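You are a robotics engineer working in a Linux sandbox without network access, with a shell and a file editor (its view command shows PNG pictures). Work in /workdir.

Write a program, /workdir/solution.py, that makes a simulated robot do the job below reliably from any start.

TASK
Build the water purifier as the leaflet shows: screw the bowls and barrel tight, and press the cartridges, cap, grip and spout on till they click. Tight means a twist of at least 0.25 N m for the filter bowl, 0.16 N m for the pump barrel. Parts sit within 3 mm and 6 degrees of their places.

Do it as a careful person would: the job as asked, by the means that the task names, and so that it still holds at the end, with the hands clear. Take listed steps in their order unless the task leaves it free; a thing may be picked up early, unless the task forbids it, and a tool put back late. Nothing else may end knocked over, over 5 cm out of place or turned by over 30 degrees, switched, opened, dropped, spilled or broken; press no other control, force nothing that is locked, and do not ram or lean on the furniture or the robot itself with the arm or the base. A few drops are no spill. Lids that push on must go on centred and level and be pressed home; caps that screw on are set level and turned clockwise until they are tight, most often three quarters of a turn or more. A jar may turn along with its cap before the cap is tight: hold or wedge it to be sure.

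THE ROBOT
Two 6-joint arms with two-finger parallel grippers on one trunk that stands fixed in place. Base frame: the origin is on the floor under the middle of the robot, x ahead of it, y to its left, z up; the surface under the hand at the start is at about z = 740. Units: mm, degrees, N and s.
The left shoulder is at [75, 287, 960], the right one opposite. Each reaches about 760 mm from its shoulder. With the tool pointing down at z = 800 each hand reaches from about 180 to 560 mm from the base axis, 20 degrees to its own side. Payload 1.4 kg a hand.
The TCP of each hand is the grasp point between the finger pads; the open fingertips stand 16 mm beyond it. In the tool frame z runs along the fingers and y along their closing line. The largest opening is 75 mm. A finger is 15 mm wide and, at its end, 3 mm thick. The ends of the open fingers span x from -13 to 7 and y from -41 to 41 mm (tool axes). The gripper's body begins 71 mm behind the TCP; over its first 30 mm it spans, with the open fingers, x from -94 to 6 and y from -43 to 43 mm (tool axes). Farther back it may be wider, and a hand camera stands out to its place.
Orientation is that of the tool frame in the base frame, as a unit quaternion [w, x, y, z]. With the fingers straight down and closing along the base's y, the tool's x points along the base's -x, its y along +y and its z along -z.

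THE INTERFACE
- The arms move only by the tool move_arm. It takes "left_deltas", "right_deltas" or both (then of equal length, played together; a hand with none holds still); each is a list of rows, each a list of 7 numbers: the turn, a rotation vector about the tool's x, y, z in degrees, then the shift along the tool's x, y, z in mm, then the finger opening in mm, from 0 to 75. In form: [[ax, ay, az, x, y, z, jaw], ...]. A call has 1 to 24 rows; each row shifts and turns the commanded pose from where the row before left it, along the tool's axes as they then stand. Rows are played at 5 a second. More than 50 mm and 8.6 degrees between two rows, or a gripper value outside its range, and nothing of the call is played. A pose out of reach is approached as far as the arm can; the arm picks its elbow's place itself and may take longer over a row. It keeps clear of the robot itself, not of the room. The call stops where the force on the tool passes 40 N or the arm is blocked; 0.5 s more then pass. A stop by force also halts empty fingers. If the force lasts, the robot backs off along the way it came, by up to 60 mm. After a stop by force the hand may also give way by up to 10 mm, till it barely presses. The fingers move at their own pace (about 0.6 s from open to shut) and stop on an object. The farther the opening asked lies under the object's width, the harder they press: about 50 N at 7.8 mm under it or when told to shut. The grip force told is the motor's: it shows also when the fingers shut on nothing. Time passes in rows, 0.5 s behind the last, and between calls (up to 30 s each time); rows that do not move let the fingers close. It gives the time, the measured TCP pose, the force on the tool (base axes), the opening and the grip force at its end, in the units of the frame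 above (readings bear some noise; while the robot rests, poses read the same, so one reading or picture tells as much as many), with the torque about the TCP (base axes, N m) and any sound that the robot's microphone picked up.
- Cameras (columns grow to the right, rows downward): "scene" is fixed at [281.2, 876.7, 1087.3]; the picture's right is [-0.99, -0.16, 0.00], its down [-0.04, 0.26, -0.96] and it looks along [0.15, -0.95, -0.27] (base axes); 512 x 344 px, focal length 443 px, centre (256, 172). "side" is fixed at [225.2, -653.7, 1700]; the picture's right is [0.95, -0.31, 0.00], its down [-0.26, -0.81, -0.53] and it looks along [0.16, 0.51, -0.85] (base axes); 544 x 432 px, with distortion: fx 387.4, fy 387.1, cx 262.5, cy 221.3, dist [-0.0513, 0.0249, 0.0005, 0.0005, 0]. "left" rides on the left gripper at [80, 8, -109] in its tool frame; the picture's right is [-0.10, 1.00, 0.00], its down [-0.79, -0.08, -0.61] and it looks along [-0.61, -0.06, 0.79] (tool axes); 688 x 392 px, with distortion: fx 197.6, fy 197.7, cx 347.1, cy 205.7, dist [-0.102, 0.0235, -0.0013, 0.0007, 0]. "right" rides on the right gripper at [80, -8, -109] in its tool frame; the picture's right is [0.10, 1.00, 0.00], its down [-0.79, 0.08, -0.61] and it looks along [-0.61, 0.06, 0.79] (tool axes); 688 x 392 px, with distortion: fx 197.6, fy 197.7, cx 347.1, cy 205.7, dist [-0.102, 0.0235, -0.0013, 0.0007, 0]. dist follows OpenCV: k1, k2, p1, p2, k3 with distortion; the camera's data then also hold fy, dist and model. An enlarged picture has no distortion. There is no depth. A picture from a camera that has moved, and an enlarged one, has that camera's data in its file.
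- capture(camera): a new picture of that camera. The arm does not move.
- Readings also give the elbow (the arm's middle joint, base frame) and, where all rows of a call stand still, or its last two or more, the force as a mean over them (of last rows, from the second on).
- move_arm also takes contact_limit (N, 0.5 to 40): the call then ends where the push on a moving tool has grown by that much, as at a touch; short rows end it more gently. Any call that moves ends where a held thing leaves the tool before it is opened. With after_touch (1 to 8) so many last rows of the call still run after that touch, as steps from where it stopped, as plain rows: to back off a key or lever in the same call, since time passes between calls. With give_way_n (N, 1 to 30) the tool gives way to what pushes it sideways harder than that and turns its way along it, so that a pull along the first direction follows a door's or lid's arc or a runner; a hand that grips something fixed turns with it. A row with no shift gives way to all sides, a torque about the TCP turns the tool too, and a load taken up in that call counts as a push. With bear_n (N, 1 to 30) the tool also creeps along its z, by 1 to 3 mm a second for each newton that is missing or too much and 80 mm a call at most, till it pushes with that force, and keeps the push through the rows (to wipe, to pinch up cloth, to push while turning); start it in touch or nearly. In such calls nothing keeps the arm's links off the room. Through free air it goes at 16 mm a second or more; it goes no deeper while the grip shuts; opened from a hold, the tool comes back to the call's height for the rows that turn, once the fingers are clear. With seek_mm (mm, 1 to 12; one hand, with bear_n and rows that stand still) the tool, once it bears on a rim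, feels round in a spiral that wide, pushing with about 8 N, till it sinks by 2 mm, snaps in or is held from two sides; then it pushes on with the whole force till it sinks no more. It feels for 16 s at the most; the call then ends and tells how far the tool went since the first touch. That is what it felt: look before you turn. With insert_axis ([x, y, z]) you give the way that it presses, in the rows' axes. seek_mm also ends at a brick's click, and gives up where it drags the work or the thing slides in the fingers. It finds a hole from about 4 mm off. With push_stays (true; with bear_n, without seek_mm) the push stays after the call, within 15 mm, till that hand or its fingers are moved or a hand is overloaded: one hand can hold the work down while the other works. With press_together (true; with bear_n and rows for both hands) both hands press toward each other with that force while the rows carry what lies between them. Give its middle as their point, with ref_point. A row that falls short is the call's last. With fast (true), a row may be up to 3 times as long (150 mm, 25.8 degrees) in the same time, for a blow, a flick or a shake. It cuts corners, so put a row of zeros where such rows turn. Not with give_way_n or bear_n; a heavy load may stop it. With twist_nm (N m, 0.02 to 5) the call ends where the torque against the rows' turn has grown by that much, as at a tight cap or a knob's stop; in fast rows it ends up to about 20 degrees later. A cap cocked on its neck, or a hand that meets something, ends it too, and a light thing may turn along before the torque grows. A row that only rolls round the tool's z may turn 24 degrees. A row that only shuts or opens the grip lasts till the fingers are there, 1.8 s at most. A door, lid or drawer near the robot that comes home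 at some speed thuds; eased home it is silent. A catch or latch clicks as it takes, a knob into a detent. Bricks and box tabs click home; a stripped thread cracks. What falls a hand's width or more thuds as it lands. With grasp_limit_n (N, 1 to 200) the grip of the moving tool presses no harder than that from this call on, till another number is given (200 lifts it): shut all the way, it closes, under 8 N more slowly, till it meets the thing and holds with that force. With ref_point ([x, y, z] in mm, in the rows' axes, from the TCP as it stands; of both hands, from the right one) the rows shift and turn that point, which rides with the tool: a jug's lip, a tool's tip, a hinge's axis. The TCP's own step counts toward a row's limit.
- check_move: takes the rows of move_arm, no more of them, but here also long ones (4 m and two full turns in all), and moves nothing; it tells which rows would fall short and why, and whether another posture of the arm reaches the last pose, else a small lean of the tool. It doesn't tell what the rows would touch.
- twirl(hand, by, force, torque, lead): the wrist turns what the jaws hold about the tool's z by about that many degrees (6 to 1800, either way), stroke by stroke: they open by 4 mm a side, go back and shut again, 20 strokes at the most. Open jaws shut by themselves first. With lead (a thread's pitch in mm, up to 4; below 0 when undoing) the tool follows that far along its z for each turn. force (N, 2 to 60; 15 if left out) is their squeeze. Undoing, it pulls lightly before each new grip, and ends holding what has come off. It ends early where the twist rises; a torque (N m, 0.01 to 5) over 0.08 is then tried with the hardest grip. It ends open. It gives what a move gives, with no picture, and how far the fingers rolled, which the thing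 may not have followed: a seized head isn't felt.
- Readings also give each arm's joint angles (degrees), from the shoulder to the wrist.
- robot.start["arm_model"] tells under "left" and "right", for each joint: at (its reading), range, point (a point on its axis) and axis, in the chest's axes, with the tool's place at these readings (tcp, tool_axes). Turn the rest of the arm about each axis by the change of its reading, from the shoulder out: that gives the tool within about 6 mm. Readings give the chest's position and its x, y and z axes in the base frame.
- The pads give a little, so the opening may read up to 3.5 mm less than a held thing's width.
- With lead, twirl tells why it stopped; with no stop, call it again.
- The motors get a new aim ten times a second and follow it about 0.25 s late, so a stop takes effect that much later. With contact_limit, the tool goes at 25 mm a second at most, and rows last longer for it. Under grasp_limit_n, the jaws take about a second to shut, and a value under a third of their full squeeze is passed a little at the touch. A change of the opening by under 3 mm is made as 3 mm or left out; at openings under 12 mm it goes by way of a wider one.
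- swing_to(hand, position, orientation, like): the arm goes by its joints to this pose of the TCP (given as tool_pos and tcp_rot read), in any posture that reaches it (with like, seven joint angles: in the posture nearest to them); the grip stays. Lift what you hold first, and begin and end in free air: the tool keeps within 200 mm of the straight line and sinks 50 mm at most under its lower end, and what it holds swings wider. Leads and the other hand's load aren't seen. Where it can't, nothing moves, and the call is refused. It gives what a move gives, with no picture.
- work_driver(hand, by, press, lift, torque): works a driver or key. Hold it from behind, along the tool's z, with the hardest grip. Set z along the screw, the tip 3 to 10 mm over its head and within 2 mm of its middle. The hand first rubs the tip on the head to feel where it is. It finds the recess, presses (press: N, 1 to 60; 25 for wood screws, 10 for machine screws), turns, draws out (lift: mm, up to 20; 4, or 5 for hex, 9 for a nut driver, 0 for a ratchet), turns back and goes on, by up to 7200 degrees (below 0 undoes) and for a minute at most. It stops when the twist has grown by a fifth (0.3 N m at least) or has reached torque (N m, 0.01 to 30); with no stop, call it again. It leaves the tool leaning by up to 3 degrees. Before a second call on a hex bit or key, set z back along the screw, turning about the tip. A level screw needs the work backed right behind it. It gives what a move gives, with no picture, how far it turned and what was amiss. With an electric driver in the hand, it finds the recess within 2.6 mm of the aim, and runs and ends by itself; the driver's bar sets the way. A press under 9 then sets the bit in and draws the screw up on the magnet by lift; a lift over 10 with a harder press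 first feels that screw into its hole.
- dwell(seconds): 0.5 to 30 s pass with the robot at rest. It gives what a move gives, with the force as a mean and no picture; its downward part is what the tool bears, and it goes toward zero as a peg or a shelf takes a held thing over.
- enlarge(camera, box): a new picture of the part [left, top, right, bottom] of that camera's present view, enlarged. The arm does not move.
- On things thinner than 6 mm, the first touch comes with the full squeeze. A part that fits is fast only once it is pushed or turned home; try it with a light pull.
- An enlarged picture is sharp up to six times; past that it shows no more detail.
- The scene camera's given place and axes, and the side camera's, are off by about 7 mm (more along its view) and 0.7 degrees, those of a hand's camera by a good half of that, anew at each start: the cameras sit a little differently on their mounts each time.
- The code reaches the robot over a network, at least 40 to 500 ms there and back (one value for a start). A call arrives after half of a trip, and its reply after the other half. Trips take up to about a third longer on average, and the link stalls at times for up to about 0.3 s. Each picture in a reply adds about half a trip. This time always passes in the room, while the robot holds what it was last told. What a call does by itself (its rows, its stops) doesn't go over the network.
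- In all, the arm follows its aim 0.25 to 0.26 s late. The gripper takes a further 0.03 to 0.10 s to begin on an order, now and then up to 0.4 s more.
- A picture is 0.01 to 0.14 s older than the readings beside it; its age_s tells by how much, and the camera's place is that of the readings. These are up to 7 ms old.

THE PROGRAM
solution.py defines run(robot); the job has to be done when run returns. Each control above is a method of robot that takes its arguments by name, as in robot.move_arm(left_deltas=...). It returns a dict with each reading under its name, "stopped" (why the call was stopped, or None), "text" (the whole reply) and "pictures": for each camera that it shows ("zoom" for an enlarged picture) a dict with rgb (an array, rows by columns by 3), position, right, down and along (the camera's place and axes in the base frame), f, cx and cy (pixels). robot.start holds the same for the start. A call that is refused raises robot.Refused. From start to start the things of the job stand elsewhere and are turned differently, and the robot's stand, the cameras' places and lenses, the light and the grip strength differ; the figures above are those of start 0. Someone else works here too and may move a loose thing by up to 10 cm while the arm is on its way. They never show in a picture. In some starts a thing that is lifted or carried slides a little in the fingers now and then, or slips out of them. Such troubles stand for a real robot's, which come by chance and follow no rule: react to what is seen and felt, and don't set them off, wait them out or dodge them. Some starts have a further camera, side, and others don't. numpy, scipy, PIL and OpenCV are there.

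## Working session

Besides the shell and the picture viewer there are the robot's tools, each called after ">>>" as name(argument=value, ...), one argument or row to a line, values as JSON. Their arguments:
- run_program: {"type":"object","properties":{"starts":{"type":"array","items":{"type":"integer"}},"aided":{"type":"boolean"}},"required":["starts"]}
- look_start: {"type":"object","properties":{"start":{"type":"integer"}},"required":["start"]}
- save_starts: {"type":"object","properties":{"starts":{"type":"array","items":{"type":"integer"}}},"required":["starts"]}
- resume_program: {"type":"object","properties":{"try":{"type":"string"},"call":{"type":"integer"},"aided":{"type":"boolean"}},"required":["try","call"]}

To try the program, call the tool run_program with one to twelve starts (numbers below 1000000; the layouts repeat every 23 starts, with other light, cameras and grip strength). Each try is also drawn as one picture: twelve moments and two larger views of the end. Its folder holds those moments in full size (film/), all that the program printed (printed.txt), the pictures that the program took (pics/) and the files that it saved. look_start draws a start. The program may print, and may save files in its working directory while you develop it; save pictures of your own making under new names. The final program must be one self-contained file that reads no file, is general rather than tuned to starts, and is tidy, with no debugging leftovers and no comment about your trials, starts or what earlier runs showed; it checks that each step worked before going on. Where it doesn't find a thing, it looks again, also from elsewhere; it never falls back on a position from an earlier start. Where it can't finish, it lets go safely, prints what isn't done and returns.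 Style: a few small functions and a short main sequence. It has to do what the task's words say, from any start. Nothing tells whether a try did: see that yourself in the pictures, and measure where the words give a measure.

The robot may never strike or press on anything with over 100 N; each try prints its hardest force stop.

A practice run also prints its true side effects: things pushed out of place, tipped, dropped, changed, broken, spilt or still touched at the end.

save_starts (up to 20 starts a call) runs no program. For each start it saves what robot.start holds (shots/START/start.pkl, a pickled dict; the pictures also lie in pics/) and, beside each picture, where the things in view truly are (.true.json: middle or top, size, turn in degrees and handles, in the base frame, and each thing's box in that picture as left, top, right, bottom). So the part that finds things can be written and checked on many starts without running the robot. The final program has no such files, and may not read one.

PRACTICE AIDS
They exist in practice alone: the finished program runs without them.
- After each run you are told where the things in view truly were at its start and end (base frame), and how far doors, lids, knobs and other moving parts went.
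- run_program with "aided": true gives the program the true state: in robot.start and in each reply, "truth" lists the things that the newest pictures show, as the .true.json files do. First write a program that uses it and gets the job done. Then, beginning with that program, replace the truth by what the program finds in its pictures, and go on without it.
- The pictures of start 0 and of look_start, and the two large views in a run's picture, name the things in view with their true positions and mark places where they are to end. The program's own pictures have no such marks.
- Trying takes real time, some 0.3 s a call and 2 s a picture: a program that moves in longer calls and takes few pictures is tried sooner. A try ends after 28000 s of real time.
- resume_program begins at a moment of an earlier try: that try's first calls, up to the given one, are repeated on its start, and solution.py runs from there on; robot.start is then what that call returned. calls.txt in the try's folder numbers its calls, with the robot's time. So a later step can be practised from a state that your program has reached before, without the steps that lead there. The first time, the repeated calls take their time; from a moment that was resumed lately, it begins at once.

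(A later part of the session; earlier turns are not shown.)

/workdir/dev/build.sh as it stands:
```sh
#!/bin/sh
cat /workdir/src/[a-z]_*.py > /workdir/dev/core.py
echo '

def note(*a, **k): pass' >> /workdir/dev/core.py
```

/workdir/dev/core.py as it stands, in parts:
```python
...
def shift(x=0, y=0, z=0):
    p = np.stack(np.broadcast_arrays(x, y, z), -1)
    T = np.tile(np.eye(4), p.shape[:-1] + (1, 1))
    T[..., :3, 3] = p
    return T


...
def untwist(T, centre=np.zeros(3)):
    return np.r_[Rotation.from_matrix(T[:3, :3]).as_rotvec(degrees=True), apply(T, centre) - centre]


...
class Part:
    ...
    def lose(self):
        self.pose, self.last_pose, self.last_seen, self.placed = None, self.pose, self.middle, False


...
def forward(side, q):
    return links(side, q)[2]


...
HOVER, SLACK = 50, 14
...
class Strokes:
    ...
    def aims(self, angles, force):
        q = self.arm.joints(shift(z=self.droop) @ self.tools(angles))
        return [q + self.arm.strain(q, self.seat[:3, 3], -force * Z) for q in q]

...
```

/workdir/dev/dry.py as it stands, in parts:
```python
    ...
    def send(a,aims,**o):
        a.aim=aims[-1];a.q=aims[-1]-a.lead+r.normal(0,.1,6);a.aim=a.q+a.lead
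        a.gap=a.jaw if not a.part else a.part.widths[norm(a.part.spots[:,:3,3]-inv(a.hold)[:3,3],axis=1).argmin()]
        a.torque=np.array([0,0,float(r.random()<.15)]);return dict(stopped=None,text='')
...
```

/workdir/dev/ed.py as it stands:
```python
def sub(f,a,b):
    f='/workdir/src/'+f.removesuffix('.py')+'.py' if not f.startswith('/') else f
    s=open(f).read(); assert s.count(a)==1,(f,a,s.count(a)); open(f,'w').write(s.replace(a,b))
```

```bash
cd /workdir; cat src/j_fit.py; cat src/c_parts.py
```

```text
# ---------------------------------------------------------------- fitting the parts

PITCH = 3


class Assembly:
    """The base with all that has been fitted to it, as one rigid thing."""

    def __init__(self, bench, middle):
        self.things, self.middle = [(BASE, np.eye(4))] + [(part.shape, part.pose) for part in bench.parts if part.fitted], middle

    def edges(self, pose, eye):
        return np.vstack([shape.edges(pose @ place, eye) for shape, place in self.things])


def sight(bench, arm, mouth, also=None):
    """Corrects the hand's pose, and the hold of its part, from one picture of the place that the part goes onto."""
    part, points = arm.part, np.vstack([mouth - 20 * Z + 42 * circle(8), mouth + 32 * circle(8)])
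    shown = [box_round(part.shape, arm.pose @ arm.hold, 6)] if part else [box_round(also.shape, also.pose, 15)] if also else []
    view = arm.look(np.vstack([points, *shown]))
    screens = [bench.solids()]
    if part:
        measure_hold(arm, view.behind(screens[0]))
        screens.append(part.shape.solids @ inv(arm.pose @ arm.hold))
    seen, _ = fit(Assembly(bench, mouth), np.eye(4), [view.behind(np.vstack(screens))], [.4, .4, .4, 3, 3, 3], 14)
    note('sight', view.behind(np.vstack(screens)), Assembly(bench, mouth), seen, met=_, off=untwist(seen, mouth))
    arm.fix = inv(seen) @ arm.fix
    view.pose = arm.pose @ arm.mount
    return view


def line_up(bench, arm, goal, mouth, tolerance):
    """Brings the held part, or the empty tool, to the goal as the camera sees it; tolerance is in mm along the goal's x and y."""
    off = np.zeros(6)
    for attempt in range(12):
        hold = arm.hold if arm.part else np.eye(4)
        arm.land(shift(*off[3:] * .35 * (attempt > 1)) @ shift(z=4 * (attempt == 0)) @ goal @ inv(hold), mouth)
        sight(bench, arm, mouth)
        off = untwist(arm.pose @ (arm.hold if arm.part else hold) @ inv(goal), mouth)
        note('line up', off=off)
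        if attempt and norm((off[3:] @ goal[:3, :2]) / tolerance) < 1 + attempt / 10 and norm(off[:2]) < 1.5 and abs(off[5]) < 2.5:
            return
        if attempt > 1 and norm(off[3:]) > 12:
            break
    raise Failed('the hand could not be lined up')


def see_seal(bench, arm, part):
    """Measures how the seal hangs on its boss; gives the height of its highest place over its seat."""
    boss = part.seat @ shift(z=-22)
    view = sight(bench, arm, apply(boss, 20 * Z)).behind(bench.solids(but=part))
    hangs = [(0, z, tilt) for tilt in (0, 7, 14) for z in range(tilt // 2, 19, 3)] + [(1, 11, 24), (4, 11, 27), (7, 12, 30), (12, 13, 33)]
    guesses = [boss @ rot('z', way) @ shift(0, -aside, z) @ rot('x', tilt)
               for aside, z, tilt in hangs for way in range(0, 360, 840 // (tilt + 2))]
    part.pose, met = max((fit(SEAL, guess, [view], [8, 8, 1, 2, 2, 5], 10) for guess in guesses), key=lambda f: f[1])
    note('seal', view, SEAL, part.pose, met=met, at=apply(inv(boss) @ part.pose, 2 * Z), tilt=angle(part.pose[:3, 2], Z), az=azimuth(part.pose[:3, 2]))
    if met < .55:
        part.lose()
        raise Failed('the seal is not on its boss')
    return apply(inv(boss) @ part.pose, 24 * circle(12))[:, 2].max()


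def lay_seal(bench, arm, seat):
    line_up(bench, arm, seat, seat[:3, 3], .7)
    arm.part.pose, arm.part.placed, arm.part = shift(z=-6) @ seat, True, None
    arm.grip(13)
    arm.move(shift(z=25) @ arm.pose, 10)


def work_seal_down(bench, arm, part):
    """Presses the seal down its boss with both fingertips, one of them on its high side."""
    boss = part.seat @ shift(z=-22)
    for _ in range(7):
        height = see_seal(bench, arm, part)
        if height < 1.5:
            return True
        if height > (21.5 if part.fell else 19.7):
            break
        slope = -(rot('z', SPINS)[:, :3, 0] @ part.pose[:3, 2])
        tools = boss @ rot('z', SPINS) @ shift(np.clip(25 * slope, -5, 5), 0, 4) @ rot('y', 180 - TILTS[:, None]) @ shift(-6, 0, -16)
        costs = tool_costs(arm, bench.relief(part), tools, 47, 45) + abs(TILTS[:, None] - 20) / 10 + 40 * abs(slope)
        inward = unit(part.pose[:3, 2] * [1, 1, 0]) * min(30 * (1 - part.pose[2, 2]), 2.2)
        tool, arm.jaw = shift(*inward) @ tools[np.unravel_index(costs.argmin(), costs.shape)], 44
        travel(bench, arm, shift(z=42) @ tool)
        line_up(bench, arm, shift(z=max(height, 14) + 4) @ tool, apply(boss, 22 * Z), [2.5, .6])
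        arm.push(tool, boss[:3, 3], 20, 4)
        arm.move(shift(z=42) @ tool, 10)
    part.placed = False
    raise Failed('the seal has hooked on its boss')


def held_seat(arm):
    return arm.part.seat_like(arm.pose @ arm.hold)


def held_height(arm):
    return (arm.pose @ arm.hold - arm.part.seat)[2, 3]


def enter(bench, arm, seat, mouth_height, passed, tolerance):
    """Lines the held part up and lets it down with a light push, till it has passed the mouth."""
    mouth = apply(seat, mouth_height * Z)
    if held_height(arm) > mouth_height + 30:
        checked(arm, arm.move(shift(z=mouth_height + 21) @ seat @ inv(arm.hold), 10))
    for attempt, beyond in enumerate((0, 0, .8, -.8, 1.6, -1.6, 2.4, -2.4)):
        aside = beyond * unit((mouth - (arm.pose @ arm.mount)[:3, 3]) * [1, 1, 0])
        line_up(bench, arm, shift(*aside + (mouth_height + 4) * Z) @ seat, mouth, tolerance)
        arm.push(shift(*aside + max(mouth_height - 16, -3) * Z) @ seat @ inv(arm.hold), mouth, 9 if arm.part.torque else 5 + min(attempt, 3))
        sight(bench, arm, mouth)
        note('entered', off=untwist(arm.pose @ arm.hold @ inv(seat), seat[:3, 3]), mouth=mouth_height)
        if held_height(arm) < passed + attempt / 5:
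            return
    raise Failed(f'the {arm.part.name} does not go on')


def press_home(bench, arm):
    """Presses the part down till it clicks; where it doesn't, it is lifted and set on anew."""
    part = arm.part
    for attempt in range(3):
        if attempt:
            enter(bench, arm, held_seat(arm), *part.mouths[-1])
        if not part.fast:
            arm.push(shift(z=-20) @ held_seat(arm) @ inv(arm.hold), part.seat[:3, 3], 32)
        if part.fast:
            return
    part.placed = False
    raise Failed(f'the {part.name} does not click')


def swivel(bench, arm):
    """Turns the spout in its socket, as far as this grasp allows, and presses it home once it points the right way."""
    part = arm.part
    for _ in range(4 * (across_hook(inv(arm.hold)) and not part.fast)):
        sight(bench, arm, part.seat[:3, 3])
        arm.hold = arm.hold @ rot('z', azimuth(arm.hold[1, :3] * np.sign(arm.hold[1, 1])) - 90)
        seat = shift(z=held_height(arm)) @ held_seat(arm)
        turn = azimuth((inv(seat) @ part.seat)[:3, 0])
        note('swivel', turn=turn, off=untwist(arm.pose @ arm.hold @ inv(part.seat), part.seat[:3, 3]))
        if abs(turn) < 1.5:
            return press_home(bench, arm)
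        tools = seat @ rot('z', np.linspace(0, turn, 2 + int(abs(turn) / 3))[1:]) @ inv(arm.hold)
        able = np.cumprod(np.isfinite(tool_costs(arm, bench.relief(), tools, arm.gap + SLACK, 8))) > 0
        if not able.any():
            return
        arm.follow(arm.joints(tools[able]), 10, twist_nm=.6)


def lower_piston(bench, arm):
    seat = held_seat(arm)
    checked(arm, arm.move(shift(z=8) @ seat @ inv(arm.hold), 8))
    arm.push(shift(z=-3) @ seat @ inv(arm.hold), seat[:3, 3], 4)
    arm.part.fast = True


class Strokes:
    """Turns the tool about the axis of a part that is screwed on; angles count from the seat, anticlockwise."""

    def __init__(self, bench, arm):
        self.arm, self.seat, self.height, self.grasp, self.droop = arm, held_seat(arm), held_height(arm), inv(arm.hold), arm.droop
        angles, self.gap = np.arange(-180, 180, 3), min(arm.gap + 24, OPEN)
        tools = self.tools(angles)
        able = np.isfinite(tool_costs(arm, bench.relief(), shift(z=-self.height) @ tools, self.gap, self.height, least=4))
        able = able & (arm.room(tools) > 7) | (abs(angles) < 9)
        self.first, self.last = angles[~able & (angles > 0)].min() - 6, angles[~able & (angles < 0)].max() + 12

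    def tools(self, angles):
        return shift(z=self.height) @ self.seat @ rot('z', angles) @ self.grasp

    @property
    def angle(self):
        return azimuth((inv(self.seat) @ self.arm.pose @ inv(self.grasp))[:3, 0])

    def aims(self, angles, force):
        q = self.arm.joints(shift(z=self.droop) @ self.tools(angles))
        return [q + self.arm.strain(q, self.seat[:3, 3], -force * Z) for q in q]

    def turn(self, end, force, **options):
        """Turns on to that angle while pushing down; tells whether it got there."""
        aims = self.aims(np.linspace(self.angle, end, 60), force)
        self.arm.lean(aims[1])
        self.arm.q = aims[1]
        return not self.arm.follow(aims[2:], 26, False, **options)['stopped']

    def resists(self, torque):
        """Turns on degree by degree; tells whether the twist rises to that much."""
        twists = [0]
        for aim in self.aims(self.angle - np.arange(1, 9), 2):
            self.arm.lean(aim)
            twists.append(self.arm.torque[2])
            note('creep', angle=self.angle, tz=twists[-1], f=self.arm.force)
            if np.mean(twists[-2:]) > torque:
                return True
        return False

    def regrip(self):
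        """Opens the fingers, goes back round and grips again."""
        arm, part = self.arm, self.arm.part
        arm.lean(arm.joints(shift(z=self.droop) @ arm.pose))
        part.pose, arm.part = shift(z=self.height) @ self.seat, None
        arm.grip(self.gap)
        self.turn(self.first, 0)
        short = (self.tools(self.first) - arm.pose)[:3, 3]
        self.droop += short[2]
        if norm(short) > 4:
            arm.move(self.tools(self.first), 5)
        part.pose, arm.part = None, part
        arm.grip(0)


def see_placed(bench, arm, part):
    """Measures how high and how turned a part stands on its place; gives by how much that has changed."""
    view = sight(bench, arm, apply(part.seat, part.shape.middle * Z), part).behind(bench.solids(but=part))
    upright = part.seat_like(part.pose)
    fits = [(*fit(part.shape, shift(z=z) @ upright @ rot('z', spin), [view], [.5, .5, 5, .5, .5, 4], 10, False), abs(spin) / 200)
            for z in (0, 4, 8, 12) for spin in (range(-60, 61, 15) if part.keyed else [0])]
    pose, met, _ = max(fits, key=lambda f: f[1] - f[2])
    note('placed', view, part.shape, pose, met=met, off=untwist(pose @ inv(part.seat), part.seat[:3, 3]))
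    if met < .35:
        part.lose()
        raise Failed(f'the {part.name} is not on its place')
    change, part.pose = norm((pose - part.pose)[:3, 3]), pose if part.keyed else shift(z=(pose - upright)[2, 3]) @ upright
    return change


def screw_on(bench, arm):
    """Turns the part clockwise on its thread till it is tight; a stop counts only once a new stroke gets no farther."""
    part, strokes, stops = arm.part, Strokes(bench, arm), 0
    for _ in range(45):
        start, done = strokes.angle, strokes.turn(strokes.last, 3, twist_nm=part.torque + .08)
        note('stroke', start=start, end=strokes.angle, tz=arm.torque[2], f=arm.force, droop=strokes.droop, off=untwist(arm.pose @ inv(strokes.tools(strokes.angle)), arm.pose[:3, 3]))
        turn = start - strokes.angle
        strokes.height = max(strokes.height - turn * PITCH / 360, 0)
        if done and arm.torque[2] < part.torque:
            stops = 0
        else:
            stops = stops * (done or turn < 25) + 1 + strokes.resists(part.torque + .25)
        if stops > 3:
            part.fast = True
            break
        strokes.regrip()
    arm.lean(arm.joints(shift(z=strokes.droop) @ arm.pose))


# ---------------------------------------------------------------- the parts

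TILTS, SPINS = np.r_[-145:50:10, -140, -127, -40, 50, 54, 58, 65:130:10, 130:146:5], np.arange(0, 360, 9)


def lying(height, slope=0, spin=0):
    return shift(z=height) @ rot('y', 90 + slope) @ rot('z', spin)


def upended(length):
    return shift(z=length) @ rot('x', 180)


def within(points, solids, margin=0):
    """Whether any of the points (of each set) is inside one of the solids."""
    depths = points @ solids[..., :3].reshape(-1, 3).T + solids[..., 3].ravel()
    return (depths.reshape(*points.shape[:-1], *solids.shape[:2]).max(-1) < margin).any((-1, -2))


Hold = collections.namedtuple('Hold', 'spot width depth aside squeeze fits', defaults=(0, 200, True))
Hold.__doc__ = """Where to grip a part: height or place, width, depth between the fingers, way off its axis, force, and whether for fitting."""


class Part:
    """A loose part, where it is (pose) and where it belongs (seat).

    rests: how it may rest on the table. tumbles: how else it may come to rest after a fall. leanings: how it may be propped up.
    mark: a stretch of its length, and by how much that is lighter or rougher than the same stretch at its other end.
    fill: the share of its outline that has its colour. 
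    searches: how often the table has been searched for it since it was last gripped.
    mouths: the heights over its seat at which it meets an edge and has passed it, and how well it has to be lined up there.
    """

    def __init__(self, name, shape, colour, seat, mouths, rests, holds, mark=None, fill=1., keyed=False, torque=0, tumbles=()):
        self.name, self.shape, self.colour, self.seat, self.mouths, self.torque = name, shape, colour, seat, mouths, torque
        self.mark, self.fill, self.keyed, self.entry, self.holds = mark, fill, keyed, mouths[0][0], [Hold(*hold) for hold in holds]
        self.pose = self.last_pose = self.last_seen = None
        self.fell = self.placed = self.fast = self.fitted = False
        self.rests, self.tumbles = ([shift(*-apply(pose, shape.middle)[:2]) @ pose for pose in poses] for poses in (rests, tumbles))
        leans = [(slope, 0) for slope in (15, -15, 40, -40, 68, -68) if mark] + [(-17, 0), (-17, 30), (0, 25), (0, 50)] * keyed
        leanings = [rot('y', slope) @ rest @ rot('z', raised * np.sign(rest[1, 0])) for rest in self.rests[:1 + keyed] for slope, raised in leans]
        self.leanings, self.searches = [shift(z=-apply(pose, shape.skin)[:, 2].min()) @ pose for pose in leanings], 0
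        self.spots = np.array([hold.spot if np.ndim(hold.spot) else shift(z=hold.spot) for hold in self.holds])
        self.widths, self.depths, aside = np.transpose([hold[1:4] for hold in self.holds])
        self.grasps = (self.spots[:, None, None] @ rot('z', SPINS) @ rot('y', 180 - TILTS[:, None])
                       @ shift(2.8 - .3 * self.depths, aside, -self.depths)[:, None, None])
        self.clear = np.array([[~within(apply(inv(row), shape.skin), hand_solids(width + 4)) for row in rows]
                               for rows, width in zip(self.grasps, self.widths)])

    @property
    def middle(self):
        return apply(self.pose, self.shape.middle)

    @property
    def postures(self):
        return self.rests + self.tumbles * self.fell

    def propped(self, pose):
        """Whether it can't rest at that pose by itself."""
        axes = slice(0 if self.keyed else 2, 3)
        slopes = [angle(T[:3, axes].T, Z) for T in (pose, *self.postures)]
        return abs(slopes[1:] - slopes[0]).max(1).min() > 5 or apply(pose, self.shape.skin)[:, 2].min() > 13

    def seat_like(self, pose):
        """The seat, turned as that pose is."""
        return self.seat @ rot('z', azimuth((inv(self.seat) @ pose)[:3, 0]))

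    def lose(self):
        self.pose, self.last_pose, self.last_seen, self.placed = None, self.pose, self.middle, False


def purifier_parts():
    """The parts in the order of the leaflet."""
    upright, bosses = np.eye(4), (SEDIMENT, CARBON)
    return [
        *(Part('seal', SEAL, 'red', boss @ shift(z=22), [(4, 2, .7)], [shift(z=10), upright],
               [Hold(2, 5.4, depth, aside, 20) for depth in (13, 16) for aside in (-23.8, 23.8)] + [Hold(2, 53, 14.5, squeeze=10, fits=False)],
               fill=.35) for boss in bosses),
        *(Part(f'{name} cartridge', cartridge(material), 'grey', boss @ shift(z=18.2), [(10, 8, .8)], [lying(16.5), upright],
               [(66, 32.5, 6), (68, 32.5, 12), (40, 32.5, 8), (12, 32.5, 12)], (5, 13, cue, contrast), tumbles=[upended(80)])
          for name, material, boss, cue, contrast in (('sediment', WHITE, SEDIMENT, 'rough', -.42), ('carbon', BLACK, CARBON, 'light', .4))),
        *(Part('bowl', BOWL, 'blue', boss @ shift(z=4), [(94, 86, 2.5), (14, 12, 1.2)], [lying(27), upright],
               [(88, 54, 2), (90, 54, 12), (55, 54, 7), (14, 54, 12)], (76, 98, 'rough', .25), torque=.25, tumbles=[upended(108)])
          for boss in bosses),
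        Part('barrel', BARREL, 'grey', PUMP, [(14, 8.5, 1.2)], [lying(16.2), upright],
             [(85, 32.5, 6), (88, 32.5, 12), (50, 32.5, 8), (12, 32.5, 12)], (62, 78, 'light', -.17), torque=.16, tumbles=[upended(100)]),
        Part('piston', PISTON, 'red', PUMP @ shift(z=14.2), [(86, 79, 1)], [shift(z=4), upright, lying(11.7, 3.6)],
             [(112, 7.8, 6), (108, 7.8, 12), (108, 7.8, 14), (50, 7.8, 10, 0, 200, False)], fill=.12),
        Part('cap', CAP, 'grey', PUMP @ shift(z=91.5), [(37.5, 32, .5), (8.5, 6.5, .8)], [upright],
             [(10, 42, 12), (5, 42, 14, 0, 200, False)], tumbles=[lying(21), upended(15)]),
        Part('grip', GRIP, 'red', PUMP @ shift(z=127), [(12, 10, .5)], [upright],
             [(22, 42, 6), (24, 42, 12), (6, 24, 8, 0, 200, False)], tumbles=[lying(21), lying(10.6, -28), upended(31)]),
        Part('spout', SPOUT, 'brass', OUT @ rot('z', -90), [(18, 10, .6)], [lying(10, 0, -83), lying(10, 0, 83)],
             [(29, 20, 9), (29, 20, 12), (74, 8.6, 4), (55, 8.6, 10), (shift(24, 0, 85) @ rot('y', 90), 8.6, 11)], fill=.4, keyed=True)]
```

```bash
cd /workdir; cat src/h_plan.py; cat dev/final.py; cat dev/devsol.sh; cat dev/lg.sh; ls runs | tail -8
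```

```text
# ---------------------------------------------------------------- planning the grasps

HOVER, SLACK = 50, 14


def tool_costs(arm, relief, tools, gap, lift=HOVER, slope=.2, least=1):
    """What it costs to come down to each of these poses of the tool; infinite where the arm can't.

    slope: how far the fingers' closing line may be off the level. least: the room to be left, in degrees and mm.
    """
    costs = np.full(tools.shape[:-2], np.inf)
    able = (tools[..., 2, 2] < -.1) & (abs(tools[..., 2, 1]) < slope)
    able[able] = np.minimum(arm.room(tools[able]), arm.room(shift(z=lift) @ tools[able])) > least
    if able.any():
        fingers, rest = clearances(arm, relief, tools[able], min(gap, OPEN))
        cost = 1 + 3 / arm.room(tools[able]).clip(.3) + 8 / (fingers + 3).clip(.5) + 10 / rest.clip(.1) + 4 * tools[able][:, 2, 1] ** 2
        for pose in arm.shunned:
            apart = tools[able] - pose
            cost += 6 * ((norm(apart[:, :3, 3], axis=1) < 80) & (norm(apart[:, :3, :3], axis=(1, 2)) < .5))
        costs[able] = np.where((fingers > least - 3) & (rest > least + 2), cost, np.inf)
    return costs


def grasp_costs(arm, relief, part, pose, lift=HOVER, slope=.2):
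    """The costs of all grasps of the part at that pose."""
    costs = np.full(part.clear.shape, np.inf)
    for hold, clear in enumerate(part.clear):
        costs[hold, clear] = tool_costs(arm, relief, pose @ part.grasps[hold, clear], part.widths[hold] + SLACK, lift, slope) + part.depths[hold] / 8
    return costs


def fitting_costs(part, grasps):
    """A slanting hand, high on the part, sees and reaches best when the part is fitted."""
    tilt = np.degrees(np.arctan2(-grasps[..., 2, 0], -grasps[..., 2, 2]))
    height = (part.spots[:, 2, 3].max() - grasps[..., 2, 3]).clip(0)
    able = (tilt > 8) & ((tilt < 70) & (norm(grasps[..., :2, 3], axis=-1) < 16) if part.keyed else tilt < 56)
    return np.where(able, ((tilt - 32) / 14) ** 2 + height / 20, np.inf)


def any_spin(part, costs):
    """A round part may be turned about its axis as one likes."""
    return costs if part.keyed else costs.min(-1, keepdims=True) + 0 * SPINS


def resting_places(bench, reliefs, part, count=40):
    """Free places on the table to set the part down on: within easy reach, and not where it would hide the base."""
    places, rests = [], [rest for rest in part.postures if rest[2, 2] > -.9]
    for _ in range(2000):
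        spot = bench.arms[0].stand[:2] + bench.rng.uniform([290, -440], [500, 440])
        pose = shift(*spot) @ rot('z', bench.rng.uniform(0, 360)) @ rests[bench.rng.integers(len(rests))]
        points = apply(pose, part.shape.skin)
        if len(places) < count and points[:, 2].min() < 2 and (abs(spot) > [30, 110] + points[:, 2].max()).any():
            if all(relief.clearance(points * [1, 1, 0] + 17 * Z) >= 16 for relief in reliefs):
                places.append(pose)
    return places


class Plan:
    """The cheapest ways to a part's seat, by way of resting places where the grasp has to change.

    relief: what stands on the table now. later: the same once the part's turn has come.
    onward: for each arm and grasp, the cost of the rest of the way. from_there: the same for each of the places.
    """

    def __init__(self, bench, part):
        self.arms, self.rng, self.part, self.relief = bench.arms, bench.rng, part, bench.relief(part)
        self.later = relief = bench.relief(part, seated=bench.parts[:bench.parts.index(part)])
        self.places = resting_places(bench, [self.relief, relief], part)
        seat = np.min([[grasp_costs(arm, relief, part, part.seat @ rot('z', spin), part.entry + 12) + abs(spin) / 30 for arm in bench.arms]
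                       for spin in (range(-105, 106, 15) if part.keyed else [0])], 0) + fitting_costs(part, part.grasps)
        seat[:, [not hold.fits for hold in part.holds]] = np.inf
        seat[:, part.depths > 10] += 4 * (part.torque > 0)
        costs = np.array([[grasp_costs(arm, relief, part, pose, slope=.6 if part.keyed else .2) for arm in bench.arms] for pose in self.places])
        self.onward = any_spin(part, seat + 8 / (np.isfinite(seat).sum(-1, keepdims=True) + 1))
        for _ in range(3):
            self.from_there = (costs + self.onward).min((1, 2, 3, 4))
            self.onward = np.minimum(self.onward, (any_spin(part, costs).T + self.from_there).T.min(0))

    def first_grasp(self, relief):
        """The best way to pick the part up: cost, arm, grasp, opening, and how far askew the fingers shut."""
        part, ways = self.part, []
        kinds = [(0, SLACK), (0, SLACK / 2)] + [(askew, slack) for askew in (12, -12, 22, -22, 35, -35, 50, -50)
                                                for slack in (SLACK + abs(askew) / 2, OPEN) if abs(part.pose[2, 2]) < .5]
        for (arm, onward), (askew, slack), hold in itertools.product(zip(self.arms, self.onward), kinds, range(len(part.widths))):
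            pose, gap = turned(part, hold, askew), min(part.widths[hold] + slack, OPEN)
            able = part.clear[hold] & np.isfinite(onward[hold])
            tools = pose @ part.grasps[hold, able]
            costs = tool_costs(arm, relief, tools, gap, slope=.85) + onward[hold, able]
            if askew:
                near = np.isfinite(costs)
                costs[near] += np.where(within(apply(inv(tools[near]) @ part.pose, part.shape.skin), hand_solids(gap), 2.5), np.inf, 0)
                costs += 0 if relief.clearance(apply(pose, part.shape.skin) + 3 * Z) > 0 else np.inf
            if len(costs):
                extra = part.depths[hold] / 8 + (3 + abs(askew) / 8 if askew else SLACK / slack)
                ways.append(Grasp(costs.min() + extra, arm, hold, part.grasps[hold, able][costs.argmin()], gap, askew))
        return min(ways, key=lambda way: way.cost, default=Grasp(np.inf, None, 0, None, 0, 0))

    def next_stop(self, arm, may_fit=True):
        """Where the held part had best go: whether to its seat, and the part's pose there."""
        part, spins, gap = self.part, np.arange(-180, 180, 5), arm.gap + SLACK
        poses = np.array([part.seat, *self.places])[:, None] @ rot('z', spins)
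        tools = poses @ inv(arm.hold)
        costs = np.r_[tool_costs(arm, self.relief, tools[:1], gap, part.entry + 12, .3, -2) + fitting_costs(part, inv(arm.hold)),
                      tool_costs(arm, self.relief, tools[1:], gap, HOVER, .85, -2) + self.from_there[:, None]]
        if part.keyed:
            costs[0] += np.where(abs(spins) > 115, np.inf, abs(spins) / 30)
            costs[1:, spins != 0] = np.inf
        costs[0] += 0 if may_fit and part.holds[arm.grasp.hold].fits else np.inf
        best = np.unravel_index(costs.argmin(), costs.shape)
        if np.isinf(costs[best]):
            raise Stuck(f'the {part.name} is held so that it can go nowhere')
        return best[0] == 0, poses[best]

    def last_resort(self, arm):
        """For a part that is held so that it can't be set to rest: its lowest pose over a free place, to tip over from."""
        turns = Rotation.random(4000, self.rng).as_matrix()
        poses = np.array(self.places)[np.arange(len(turns)) % len(self.places)]
        poses[:, :3, :3] = turns
        poses[:, 2, 3] -= apply(poses, self.part.shape.skin)[..., 2].min(1)
        costs = tool_costs(arm, self.relief, poses @ inv(arm.hold), arm.gap + SLACK, slope=.85)
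        return poses[(costs + apply(poses, [self.part.shape.middle])[:, 0, 2]).argmin()]


Grasp = collections.namedtuple('Grasp', 'cost arm hold tool gap askew')


def turned(part, hold, askew):
    """The part's pose once the fingers, shutting askew, have turned it about the place of their hold."""
    return twist([0, 0, askew, 0, 0, 0], (part.pose @ part.spots[hold])[:3, 3]) @ part.pose


def across_hook(grasps):
    """Whether the pads lie on both sides of the spout's hook, so that they fix its turn."""
    return (abs(grasps[..., 1, 1]) > .99) & (grasps[..., 2, 3] > 65)


def turning_grasp(bench, part, turn):
    """The grasp of a part that stands on its place with which it can be taken through the most of that turn."""
    relief = bench.relief(part)
    costs = np.array([[grasp_costs(arm, relief, part, part.pose @ rot('z', spin), 8 if spin else HOVER) for arm in bench.arms]
                      for spin in np.linspace(0, turn, 2 + int(abs(turn) / 10))])
    costs = costs[0] + np.maximum.accumulate(costs).clip(max=60).mean(0) + fitting_costs(part, part.grasps)
    costs += np.where(part.keyed & ~across_hook(part.grasps), np.inf, 0)
    arm, hold, *rest = np.unravel_index(costs.argmin(), costs.shape)
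    return Grasp(costs.min(), bench.arms[arm], hold, part.grasps[hold][tuple(rest)], min(part.widths[hold] + SLACK, OPEN), 0)


def raking_stroke(bench, part):
    """The arm, and the first and last pose of its tool, for drawing the part closer; None where no arm can."""
    relief, ways = bench.relief(part), []
    for arm, aside, tilt in itertools.product(bench.arms, range(-30, 31, 10), range(30, 66, 5)):
        lane = shift(*part.middle[:2]) @ rot('z', azimuth(part.middle - arm.shoulder) + aside)
        points = apply(inv(lane) @ part.pose, part.shape.skin)
        points = points[abs(points[:, 1]) < 9]
        x, _, z = points[(points @ rot('y', -tilt)[:3, 0]).argmax()]
        for short, roll in itertools.product((0, 8, 16, 28), (-100, -90, -80, -65, 0, 65, 80, 90, 100)):
            tips = lane @ shift(x + 16 - short - np.array([0, 25, 38, 50]), 0, max(z - 14, 5))
            tools = tips @ rot('y', 180 - tilt) @ rot('z', roll) @ shift(-2, 0, -16)
            costs = np.maximum.accumulate(tool_costs(arm, relief, tools, 0, slope=1)) + [np.inf, 8, 4, 0]
            ways.append((costs.min() + short / 3 + tilt / 20 + abs(aside) / 20, arm, tools[0], tools[costs.argmin()]))
    cost, arm, start, end = min(ways, key=lambda way: way[0])
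    note('rake', cost=cost, arm=arm.name, q=arm.joints(start), tip=apply(start, 16 * Z) - part.middle, tilt=angle(-Z, start[:3, 2]), way=norm(start - end))
    return (arm, start, end) if np.isfinite(cost) else None


"""writes the self-contained solution.py (note() statements stripped)"""
import ast,glob
src=''.join(open(f).read() for f in sorted(glob.glob('/workdir/src/[a-z]_*.py')))
drop=set()
for n in ast.walk(ast.parse(src)):
    if isinstance(n,ast.Expr) and isinstance(n.value,ast.Call) and getattr(n.value.func,'id','')=='note': drop|=set(range(n.lineno,n.end_lineno+1))
out='\n'.join(l.rstrip() for i,l in enumerate(src.split('\n'),1) if i not in drop).rstrip()+'\n'
compile(out,'solution.py','exec');assert 'note' not in out
open('/workdir/solution.py','w').write(out);print(len(out.split('\n')),'lines')
#!/bin/sh
sh /workdir/dev/build.sh
printf "import sys; sys.path.insert(0,'/workdir/dev')\nfrom harness import *\nrun=guarded(whole)\n" > /workdir/solution.py
#!/bin/sh
# lg.sh RUN from to [exclude regex]
awk -v a=$2 -v b=$3 '$1+0>=a && $1+0<=b' /workdir/runs/$1/log.txt | grep -Ev "^[0-9]+ [0-9]+s (${4:-sight|hold|push|line up|look_again|at grasp|creep})" | cut -c1-${W:-190}
056_start20
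056_start21
056_start22
056_start97
058_start15
058_start16
058_start21
058_start84
```

```bash
cd /workdir/dev; python3 - <<'E'
import ed
ed.sub('d_arm','''    def send(self, aims, **options):
        """Plays rows that take the arm's aim through these joint angles."""
        poses = forward''','''    def send(self, aims, **options):
        """Takes the arm's aim through these joint angles, in as many rows and calls as that needs."""
        path = [self.aim]
        for aim in aims:
            step = untwist(inv(forward(self.side, path[-1])) @ forward(self.side, aim))
            path += list(np.linspace(path[-1], aim, 2 + int(max(norm(step[:3]) / 7, norm(step[3:]) / 42)))[1:])
        for k in range(1, len(path), 24):
            reply = self.play(path[k:k + 24], **options)
            if reply['stopped']:
                break
        return reply

    def play(self, aims, **options):
        """One call of the arm; notes a click, and fails where the held part is gone."""
        poses = forward''')
ed.sub('d_arm','''        for k in range(0, len(aims), 24):
            reply = self.send(aims[k:k + 24], **options)
            if reply['stopped']:
                break
        return reply

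    def move''','''        return self.send(aims, **options)

    def move''')
ed.sub('d_arm','notes a click','listens for a click')
ed.sub('g_find','''                if hint is not None:
                    check_neighbours''','''                if hint is not None and spot is spots[0]:
                    check_neighbours''')
ed.sub('i_hands','''(end, shift(z=HOVER) @ end))], 5)
        part.lose()''','''(end, shift(z=HOVER) @ end))], 5)
        part.searches = 0
        part.lose()''')
ed.sub('c_parts','since it was last gripped.','since a hand last moved it.')
E
cd ..; sh dev/build.sh; cat runs/056_start17/printed.txt; ls runs/056_start17 | head; ls runs/056_start17/pics | wc -l; cat dev/raw.py; cat dev/dry.py | head -60
```

```text
Trying again: the bowl does not go on.
Trying again: the bowl does not go on.
Trying again: the hand could not be lined up.
The purifier is built.
calls.txt
film
film.png
pics
printed.txt
solution.py
594
import sys,glob,cv2,numpy as np,json
run,cols=sys.argv[1],int(sys.argv[2]);fs=sorted(glob.glob(f'/workdir/runs/{run}/pics/*_zoom.png'),key=lambda f:int(f.split('/')[-1].split('_')[0]))
num=lambda f:int(f.split('/')[-1].split('_')[0]);sel=[]
for a in sys.argv[3:]:
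    lo,hi=(a.split('-')*2)[:2] if '-' not in a else a.split('-');sel+=[f for f in fs if int(lo)<=num(f)<=int(hi)]
W=1200//cols;H=W*9//16;ims=[]
for f in sel:
    im=cv2.imread(f);k=min(W/im.shape[1],H/im.shape[0]);im=cv2.resize(im,None,fx=k,fy=k,interpolation=cv2.INTER_AREA)[:H,:W]
    im=cv2.copyMakeBorder(im,0,H-im.shape[0],0,W-im.shape[1],0);cv2.putText(im,str(num(f)),(2,16),0,.55,(0,255,0),2);ims.append(im)
    j=json.load(open(f[:-3]+'json'));print(num(f),np.round(j['position']),np.round(j['along'],2),end='; ')
ims+=[ims[0]*0]*(-len(ims)%cols)
cv2.imwrite('/workdir/tmp/m1.png',np.vstack([np.hstack(ims[i:i+cols]) for i in range(0,len(ims),cols)]))
"""dry.py SEED...: planning-only run. seed<15: true layout, else random layout"""
import sys,io,contextlib,traceback
from dbg import *
import core
def layout(seed):
    if seed<15: return true_bench(seed,seed%2)
    r=np.random.default_rng(seed);B=true_bench(int(r.integers(15)))
    loose=[p for p in B.parts if p.name not in('seal','piston')]
    for p in loose: p.pose=None
    st=B.arms[0].stand
    for p in loose:
        rel=B.relief()
        while 1:
            y=r.uniform(-460,130) if p.name[-4:] in('idge','bowl') else r.uniform(-180,470)
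            T=shift(r.uniform(255+st[0],215),y)@rot('z',r.uniform(0,360))@p.rests[int(p.keyed)];pts=apply(T,p.shape.skin)
            if B.distance(pts.mean(0))<705 and abs(y-st[1])<540 and rel.clearance(pts*[1,1,0]+[0,0,9.9])>=9.8: p.pose=T;break
    return B
def dry(seed,verbose=False):
    B=layout(seed);r=np.random.default_rng(seed);L=[];true={p:p.pose for p in B.parts}
    for p in B.parts: p.pose=twist(np.r_[0,0,r.normal(0,1.5),r.normal(0,2.5,2),0],p.middle)@p.pose
    def note(tag,*a,**k):
        if verbose: print(tag,{a:np.round(b,1) if not isinstance(b,(str,type(None))) else b for a,b in k.items()})
        if tag=='way' and k['room']<15: L.append('w%d'%k['room'])
        if tag=='gripped': L.append('g')
        if tag=='rake': L.append('r');note.way=k['way']
        if tag=='RETRY': L.append('[%s @%s]'%(k['why'][4:],'>'.join(f.name for f in traceback.extract_tb(sys.exc_info()[2])[2:])))
    def send(a,aims,**o):
        a.aim=aims[-1];a.q=aims[-1]-a.lead+r.normal(0,.1,6);a.aim=a.q+a.lead
        a.gap=a.jaw if not a.part else a.part.widths[norm(a.part.spots[:,:3,3]-inv(a.hold)[:3,3],axis=1).argmin()]
        a.torque=np.array([0,0,float(r.random()<.15)]);return dict(stopped=None,text='')
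    def push(a,T,point,most,rise=0):
        if a.part:
            p=a.part;z=(T@a.hold)[2,3]
            floor=z+4 if most==1 else p.seat[2,3]+(0 if most>20 or p.name=='piston' else 4)
            T=shift(z=max(floor-z,0))@T;p.fast|=most>20
        a.lead=a.lead*0;a.lean(a.joints(T))
    def look_again(b,a,p):
        off=norm(apply(true[p],p.shape.skin)-apply(p.pose,p.shape.skin),axis=1).max();p.pose=true[p];return off
    def measure_hold(a,view=None):
        if r.random()<(.12 if view is None else 0) and a.part.name!='seal':
            a.hold=twist(np.r_[0,r.normal(0,8),0,r.uniform(0,15)*unit(a.pose[2,:3]*[-1,0,-1])])@a.hold;L.append('~')
    def survey(b,hint=None):
        for p in b.missing():
            if L[-1]=='r':
                a=min(b.arms,key=lambda a:norm((a.pose-true[p])[:3,3]));true[p]=shift(*unit((a.shoulder-true[p][:3,3])*[1,1,0])*max(note.way-12,10))@true[p]
            if min(abs(true[p][2,2]-x[2,2]) for x in p.rests)>.02 or p.keyed and abs(true[p][2,0])>.2: true[p]=shift(*true[p][:2,3])@rot('z',r.uniform(0,360))@p.rests[0]
            p.pose=true[p]
    _let=LET
    def let_go(a,pose): true[a.part]=twist(np.r_[0,0,0,r.normal(0,2,2)*(not a.part.placed),0])@pose;_let(a,pose)
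    def see_seal(b,a,p):
        h=15*(r.random()<.6);p.pose=p.seat@shift(z=-22+h*.6)@rot('z',r.uniform(0,360))@rot('x',h);return h
    core.__dict__.update(note=note,look_again=look_again,measure_hold=measure_hold,survey=survey,let_go=let_go,see_seal=see_seal,sight=lambda*a:None,see_placed=lambda*a:0)
    Arm.send,Arm.push=send,push
    Strokes.aims=lambda s,angles,f:list(s.arm.joints(s.tools(angles)));Strokes.resists=lambda*a:True
    for a in B.arms: a.q=a.aim=parking(a)*1.;a.offset=r.normal(0,1.5,6)
    t=time.time();ok='OK'
    try:
      with contextlib.redirect_stdout(sys.stdout if verbose else io.StringIO()):
        for step,p in itertools.product((fetch,install),B.parts):
            n=len(L)
```

```bash
cd /workdir; cat dev/harness.py; sed -n 1,12p runs/056_start17/calls.txt; cat src/f_bench.py
```

```text
"""dev only: logging, checkpoints"""
from dbg import *
import core,os,traceback
class Proxy:
    def __init__(s,robot,n=0): s.__dict__.update(r=robot,n=n,t=0,last=None,start=robot.start,Refused=robot.Refused,trace=[],verbose=False,truth={})
    def __getattr__(s,k):
        f=getattr(s.r,k)
        def g(**kw):
            s.n+=1;s.last=r=f(**kw);s.t=r.get('time_s',s.t)
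            if k!='enlarge':
                x=r['text'];snd=[l for l in x.split('\n') if l.strip() and not l.startswith(('left','right','time_s','chest','stops so far'))]
                if s.verbose: note('TEXT',x=repr(x),keys=list(r))
                if r['stopped'] or snd: note('!',stopped=r['stopped'],sound=snd)
            if r.get('truth'): s.truth={**s.truth,**{(t['name'],i):t for n in {t['name'] for t in r['truth']} for i,t in enumerate(x for x in r['truth'] if x['name']==n)}}
            return r
        return g
P=[None];NP=[0]
def fmt(v):
    if isinstance(v,(float,np.floating)): return '%.2f'%v
    if isinstance(v,np.ndarray): return '['+' '.join('%.1f'%x for x in v.ravel())+']'
    return str(v)
def note(tag,view=None,shape=None,pose=None,**k):
    pic=''
    if view is not None:
        NP[0]+=1;pic=' #%d'%NP[0];os.makedirs('n',exist_ok=True)
        px=np.zeros((0,2))
        if shape is not None: E=shape.edges(pose,view.pose[:3,3]);px=view.project(E[view.sees(E[:,:3]),:3])
        pickle.dump((tag,cv2.imencode('.jpg',view.rgb,[1,90])[1],view.f,view.centre,view.pose,np.float32(view.screens),pose,np.float32(px)),open('n/%d.pkl'%NP[0],'wb'))
    with open('log.txt','a') as f: f.write('%d %.0fs %s%s %s\n'%(P[0].n,P[0].t,tag,pic,' '.join(a+'='+fmt(b) for a,b in k.items())))
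core.note=note
def start(robot):
    P[0]=Proxy(robot);return Bench(P[0])
def save(B,name):
    st=dict(n=P[0].n,arms=[{k:(B.parts.index(v) if k=='part' and v else v) for k,v in a.__dict__.items() if k not in('robot','lens','grasp')} for a in B.arms],
        parts=[(p.pose,p.fitted) for p in B.parts],more=[(p.placed,p.fast,p.last_seen) for p in B.parts],fixtures=[([k for k,v in vars(core).items() if v is s][0],p) for s,p in B.fixtures])
    pickle.dump(st,open(name+'.ck','wb'));note('checkpoint '+name)
def load(robot,path):
    st=pickle.load(open('/workdir/runs/'+path+'.ck','rb'))
    class R: start=pickle.load(open('/workdir/shots/0/start.pkl','rb'))
    B=Bench(R);P[0]=Proxy(robot or type('R',(),dict(start=None,Refused=None)),st['n'])
    for a,d in zip(B.arms,st['arms']):
        a.__dict__.update(d);a.robot=P[0]
        if a.part is not None: a.part=B.parts[a.part]
    for p,(pose,f) in zip(B.parts,st['parts']): p.pose,p.fitted=pose,f
    for p,m in zip(B.parts,st.get('more',[])): p.placed,p.fast,p.last_seen=m
    B.fixtures=[(getattr(core,k),p) for k,p in st['fixtures']]
    return B
def snap(tag,cam='side'):
    note(tag);P[0].capture(camera=cam)
def guarded(f):
    def run(robot):
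        try: f(robot)
        except Exception: note('EXC '+traceback.format_exc()[-700:]);print('EXC',traceback.format_exc()[-200:])
    return run
def getview(run,i):
    tag,rgb,f,c,pose,screens,p,*px=pickle.load(open(f'/workdir/runs/{run}/n/{i}.pkl','rb'))
    v=View(dict(rgb=rgb if rgb.ndim==3 else cv2.imdecode(rgb,1),f=f,cx=c[0]+.5,cy=c[1]+.5),pose,screens);v.px=px[0] if px else []
    return v,p

def held_seat(B,arm):
    p=arm.part;return p.seat@rot('z',azimuth((inv(p.seat)@arm.pose@arm.hold)[:3,0])*(not p.keyed))

def tell(name):
    for k,t in P[0].truth.items():
        if name in k[0]: note('TRUTH',**{a:b for a,b in t.items() if a!='box'})

NOW=[None];NR=collections.Counter()
_note=note
def note(tag,*a,**k):
    if tag=='way' and k['room']>=15: return
    _note(tag,*a,**k)
    if tag=='RETRY':
        NR[NOW[0]]+=1
        if NR[NOW[0]]>6 or 'not to be found' in k['why'] and NR[NOW[0]]>3: raise RuntimeError('dev: given up')
    if 0:
        T=P[0].truth
        for key,t in T.items():
            if key[0].endswith(NOW[0]) or NOW[0] in('cap','grip') and 'piston' in key[0]: _note('  true',n=key[0],c=t['centre'],yaw=t['yaw'],tilt=t['tilt'],z=t['foot_top_z'])
core.note=note
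_persist=core.persist
def persist(step,B,p):
    NOW[0]=p.name
    if step.__name__=='install': note('=== '+p.name)
    _persist(step,B,p)
    if step.__name__=='install': save(B,'done%d'%B.parts.index(p))
core.persist=persist
_ready=core.get_ready
def get_ready(B): _ready(B);save(B,'ready')
core.get_ready=get_ready
def whole(robot):
    P[0]=Proxy(robot);core.run(P[0]);note('END')
def wake(robot,ck,n,side=None,part=None,pic=None):
    B=load(robot,ck);P[0].n=n
    for a in B.arms: a.read(robot.start);a.aim=a.q;a.lead=np.zeros(6);a.jaw=a.gap
    if pic:
        a=B.arms[side];a.part=B.parts[part];a.part.pose=None;a.hold=a.anchor=getview(ck.split('/')[0],pic)[1];a.jaw=0;a.grasp=Grasp(0,a,0,inv(a.hold),0,0)
    return B

def dropping(chances):
    """practice only: opens the fingers at a random moment of a carry"""
    def f(robot):
        rng=np.random.default_rng(int(os.getcwd().rsplit('start',1)[1]));todo={};_travel=core.travel
        def travel(bench,arm,goal):
            p=arm.part
            if p and todo.setdefault(p,rng.random()<chances.get(p.name.split()[-1],0)) and (norm((goal@arm.hold-p.seat)[:2,3])<20 or rng.random()<.4):
                todo[p]=False;arm.fix=np.eye(4);path=free_way(arm,bench.relief(),goal)
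                L=np.r_[0,np.cumsum(norm(np.diff(path,axis=0),axis=1))];arm.follow(path[:1+np.searchsorted(L,rng.uniform(0,1)*L[-1])],30)
                note('DROP',at=apply(arm.pose@arm.hold,p.shape.middle),tilt=angle((arm.pose@arm.hold)[:3,2],Z))
                arm.grip(min(arm.gap+8,75));P[0].dwell(seconds=2);P[0].truth={};P[0].capture(camera='scene')
                for key,t in P[0].truth.items():
                    if key[0].endswith(p.name): _note('FELL',n=key[0],c=np.array(t['centre'])+arm.stand,yaw=t['yaw'],tilt=t['tilt'])
                arm.grip(0)
            _travel(bench,arm,goal)
        core.travel=travel;whole(robot)
    return guarded(f)
1 9.7 s move_arm
2 11.8 s move_arm
3 15.4 s move_arm
4 15.6 s enlarge
5 16.1 s enlarge
6 22.5 s move_arm
7 22.7 s enlarge
8 26.7 s move_arm
9 27.0 s enlarge
10 31.2 s move_arm
11 31.5 s enlarge
12 37.0 s move_arm
# ---------------------------------------------------------------- free ways

class Relief:
    """The heights of all that stands on the table, grown sideways by several margins."""
    MARGINS, CORNER, SIZE, CELL = (2, 6, 10, 16), (-600, -900), (520, 900), 2

    def __init__(self, things):
        heights = np.zeros(self.SIZE[::-1], np.float32)
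        for points in sorted((apply(pose, piece.skin) for shape, pose in things for piece in shape.pieces), key=lambda p: p[:, 2].max()):
            cv2.fillConvexPoly(heights, cv2.convexHull(np.stack(self.cells(points), 1)), points[:, 2].max())
        self.heights = np.array([cv2.dilate(heights, cv2.getStructuringElement(cv2.MORPH_ELLIPSE, (m + 1, m + 1))) for m in self.MARGINS])

    def cells(self, points):
        return [np.int32((points[..., k] - self.CORNER[k]) / self.CELL + .5).clip(0, self.SIZE[k] - 1) for k in (0, 1)]

    def clearance(self, points):
        """About how far each set of points keeps from everything, up to the widest margin."""
        x, y = self.cells(points)
        over = (np.float32(points[..., 2]) - self.heights.reshape(4, -1).take(y * self.SIZE[0] + x, 1)).min(-1).T
        return np.maximum(over, [-np.inf, *self.MARGINS[:-1]]).min(-1).clip(max=self.MARGINS[-1])


class Bench:
    """The two arms and all that is known to be on the table; ledges: raised places that a part may fall onto."""

    def __init__(self, robot):
        self.arms, self.parts = [Arm(robot, 'left'), Arm(robot, 'right')], purifier_parts()
        self.fixtures, self.rng = [(BASE, np.eye(4))], np.random.default_rng(0)
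        self.ledges = [np.array([0, y, 25.8]) for y in (-105, -20, 65, 130)]

    def missing(self):
        return [part for part in self.parts if part.pose is None and part not in [arm.part for arm in self.arms]]

    def things(self, but=None, seated=()):
        """The shapes and poses of all but one part, with some of the parts thought to be on their seats."""
        return self.fixtures + [(part.shape, part.seat if part in seated else part.pose) for part in self.parts
                                if part.pose is not None and part is not but]

    def solids(self, but=None):
        return np.vstack([shape.solids @ inv(pose) for shape, pose in self.things(but)])

    def relief(self, but=None, seated=()):
        return Relief([*self.things(but, seated), (PLINTH, shift(*self.arms[0].stand[:2]))])

    def distance(self, points):
        """How far the points are from the nearer shoulder."""
        return np.min([norm(points[..., :2] - arm.shoulder[:2], axis=-1) for arm in self.arms], 0)


PLINTH = Shape(Box((-100, -435, 0), (172, 435, 125), GREY))
FOREARM_POINTS = Cylinder(42, 120, 265, GREY, shift(x=-60)).points(24)
WRIST_POINTS = Cylinder(36, -105, 36, GREY, rot('y', 90)).points(24)


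def clearances(arm, relief, poses, gap):
    """How far the fingers, and the rest of the arm, keep from everything at these poses of the tool."""
    elbow, wrist, tool = links(arm.side, arm.joints(poses))
    rest = np.hstack([apply(poses, HAND_POINTS), apply(poses @ inv(tool) @ elbow, FOREARM_POINTS),
                      apply(poses @ inv(tool) @ wrist, WRIST_POINTS)])
    return relief.clearance(apply(poses, finger_points(gap))), relief.clearance(rest)


def free_way(arm, relief, goal):
    """A path of joint readings up, across and down to the goal, as clear of everything as can be."""
    def gaps(path):
        poses = arm.pose_at(path)
        load = [relief.clearance(apply(poses @ arm.hold, arm.part.shape.skin))] if arm.part else []
        return np.min([*clearances(arm, relief, poses, arm.jaw), *load], 0)

    def exits(T):
        """Paths up from a pose, straight or by the shoulder, each with its length and the room that it leaves."""
        inward, q = unit((arm.shoulder - T[:3, 3]) * [1, 1, 0]), arm.joints(T)
        lines = [straight(T, shift(*z * (Z + lean * inward)) @ T) for z in range(30, 241, 30) for lean in (0, .5, 1.2)]
        arcs = [np.linspace(q, q - lift * SHOULDER, 2 + lift) for lift in range(0, 31, 5)]
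        for path in [arm.joints(line) for line in lines if arm.room(line).min() > 0] + arcs:
            gap, way = gaps(path), (arm.pose_at(path[-1]) - T)[:3, 3]
            yield path, norm(way * [2, 2, 1]), gap[-1] if gap.min() > gap[0] - 1 else gap.min()

    best, most = None, min(*gaps(np.array([arm.q, arm.joints(goal)])), 6) - 4
    ends = sorted(itertools.product(exits(arm.pose), exits(goal)), key=lambda ends: ends[0][1] + ends[1][1])
    for via, ((up, _, room_up), (down, _, room_down)) in itertools.product(([], [parking(arm)], [parking(arm) * [0, 1, 1, 0, 0, 0]]), ends):
        if most < 15 and min(room_up, room_down) > most:
            stops = [up[-1], *via, down[-1]]
            across = np.vstack([np.linspace(p, q, 24) for p, q in zip(stops, stops[1:])])
            room = min(room_up, room_down, gaps(across).min())
            if room > most:
                best, most = np.vstack([up, across, down[::-1]]), room
    note('way', room=most)
    if best is None:
        raise Failed(f'the {arm.name} arm has no free way')
    return best


def travel(bench, arm, goal):
    """Takes the hand to the goal through the free; the other arm makes way."""
    other = bench.arms[arm.side > 0]
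    if other.part is None and abs(other.q - parking(other)).max() > 10 and abs(arm.q - parking(arm)).max() < 10:
        travel(bench, other, other.pose_at(parking(other)))
    arm.fix = np.eye(4)
    checked(arm, arm.follow(free_way(arm, bench.relief(), goal), 30))


def checked(arm, reply):
    if reply['stopped']:
        raise Failed(f'the {arm.name} arm was stopped: {reply["stopped"]}')
    return reply
```

```bash
cd /workdir; ls runs/056_start17/pics | grep zoom.png | wc -l; python3 dev/raw.py 056_start17 6 110 115 120 125 130 135 140 145 150 155 160 165 170 175 180 185 190 195 200 205 210 215 220 225 | cut -c1-200
```

```text
293
110 [ 285. -323. 1069.] [ 0.53 -0.04 -0.84]; 165 [ 687. -412.  869.] [ 0.2   0.69 -0.7 ]; 170 [ 695. -406.  891.] [ 0.19  0.69 -0.7 ]; 205 [491. -94. 853.] [ 0.11  0.94 -0.31]; 210 [494. -92. 851.] [ 
```

View /workdir/tmp/m1.png

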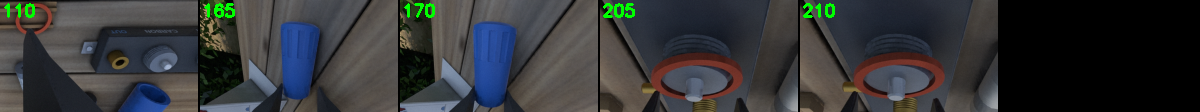

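```bash
cd /workdir; L=$(ls runs/056_start17/pics | grep zoom.png | sed 's/_.*//' | sort -n | awk 'NR>110 && NR<=240 && NR%3==0' | sed 's/^0*//' | tr '\n' ' '); python3 dev/raw.py 056_start17 6 $L | cut -c1-100
```

```text
369 [ 352. -122.  866.] [ 0.01  0.95 -0.3 ]; 378 [ 401. -108.  912.] [ 0.81  0.48 -0.33]; 402 [ 397.
```

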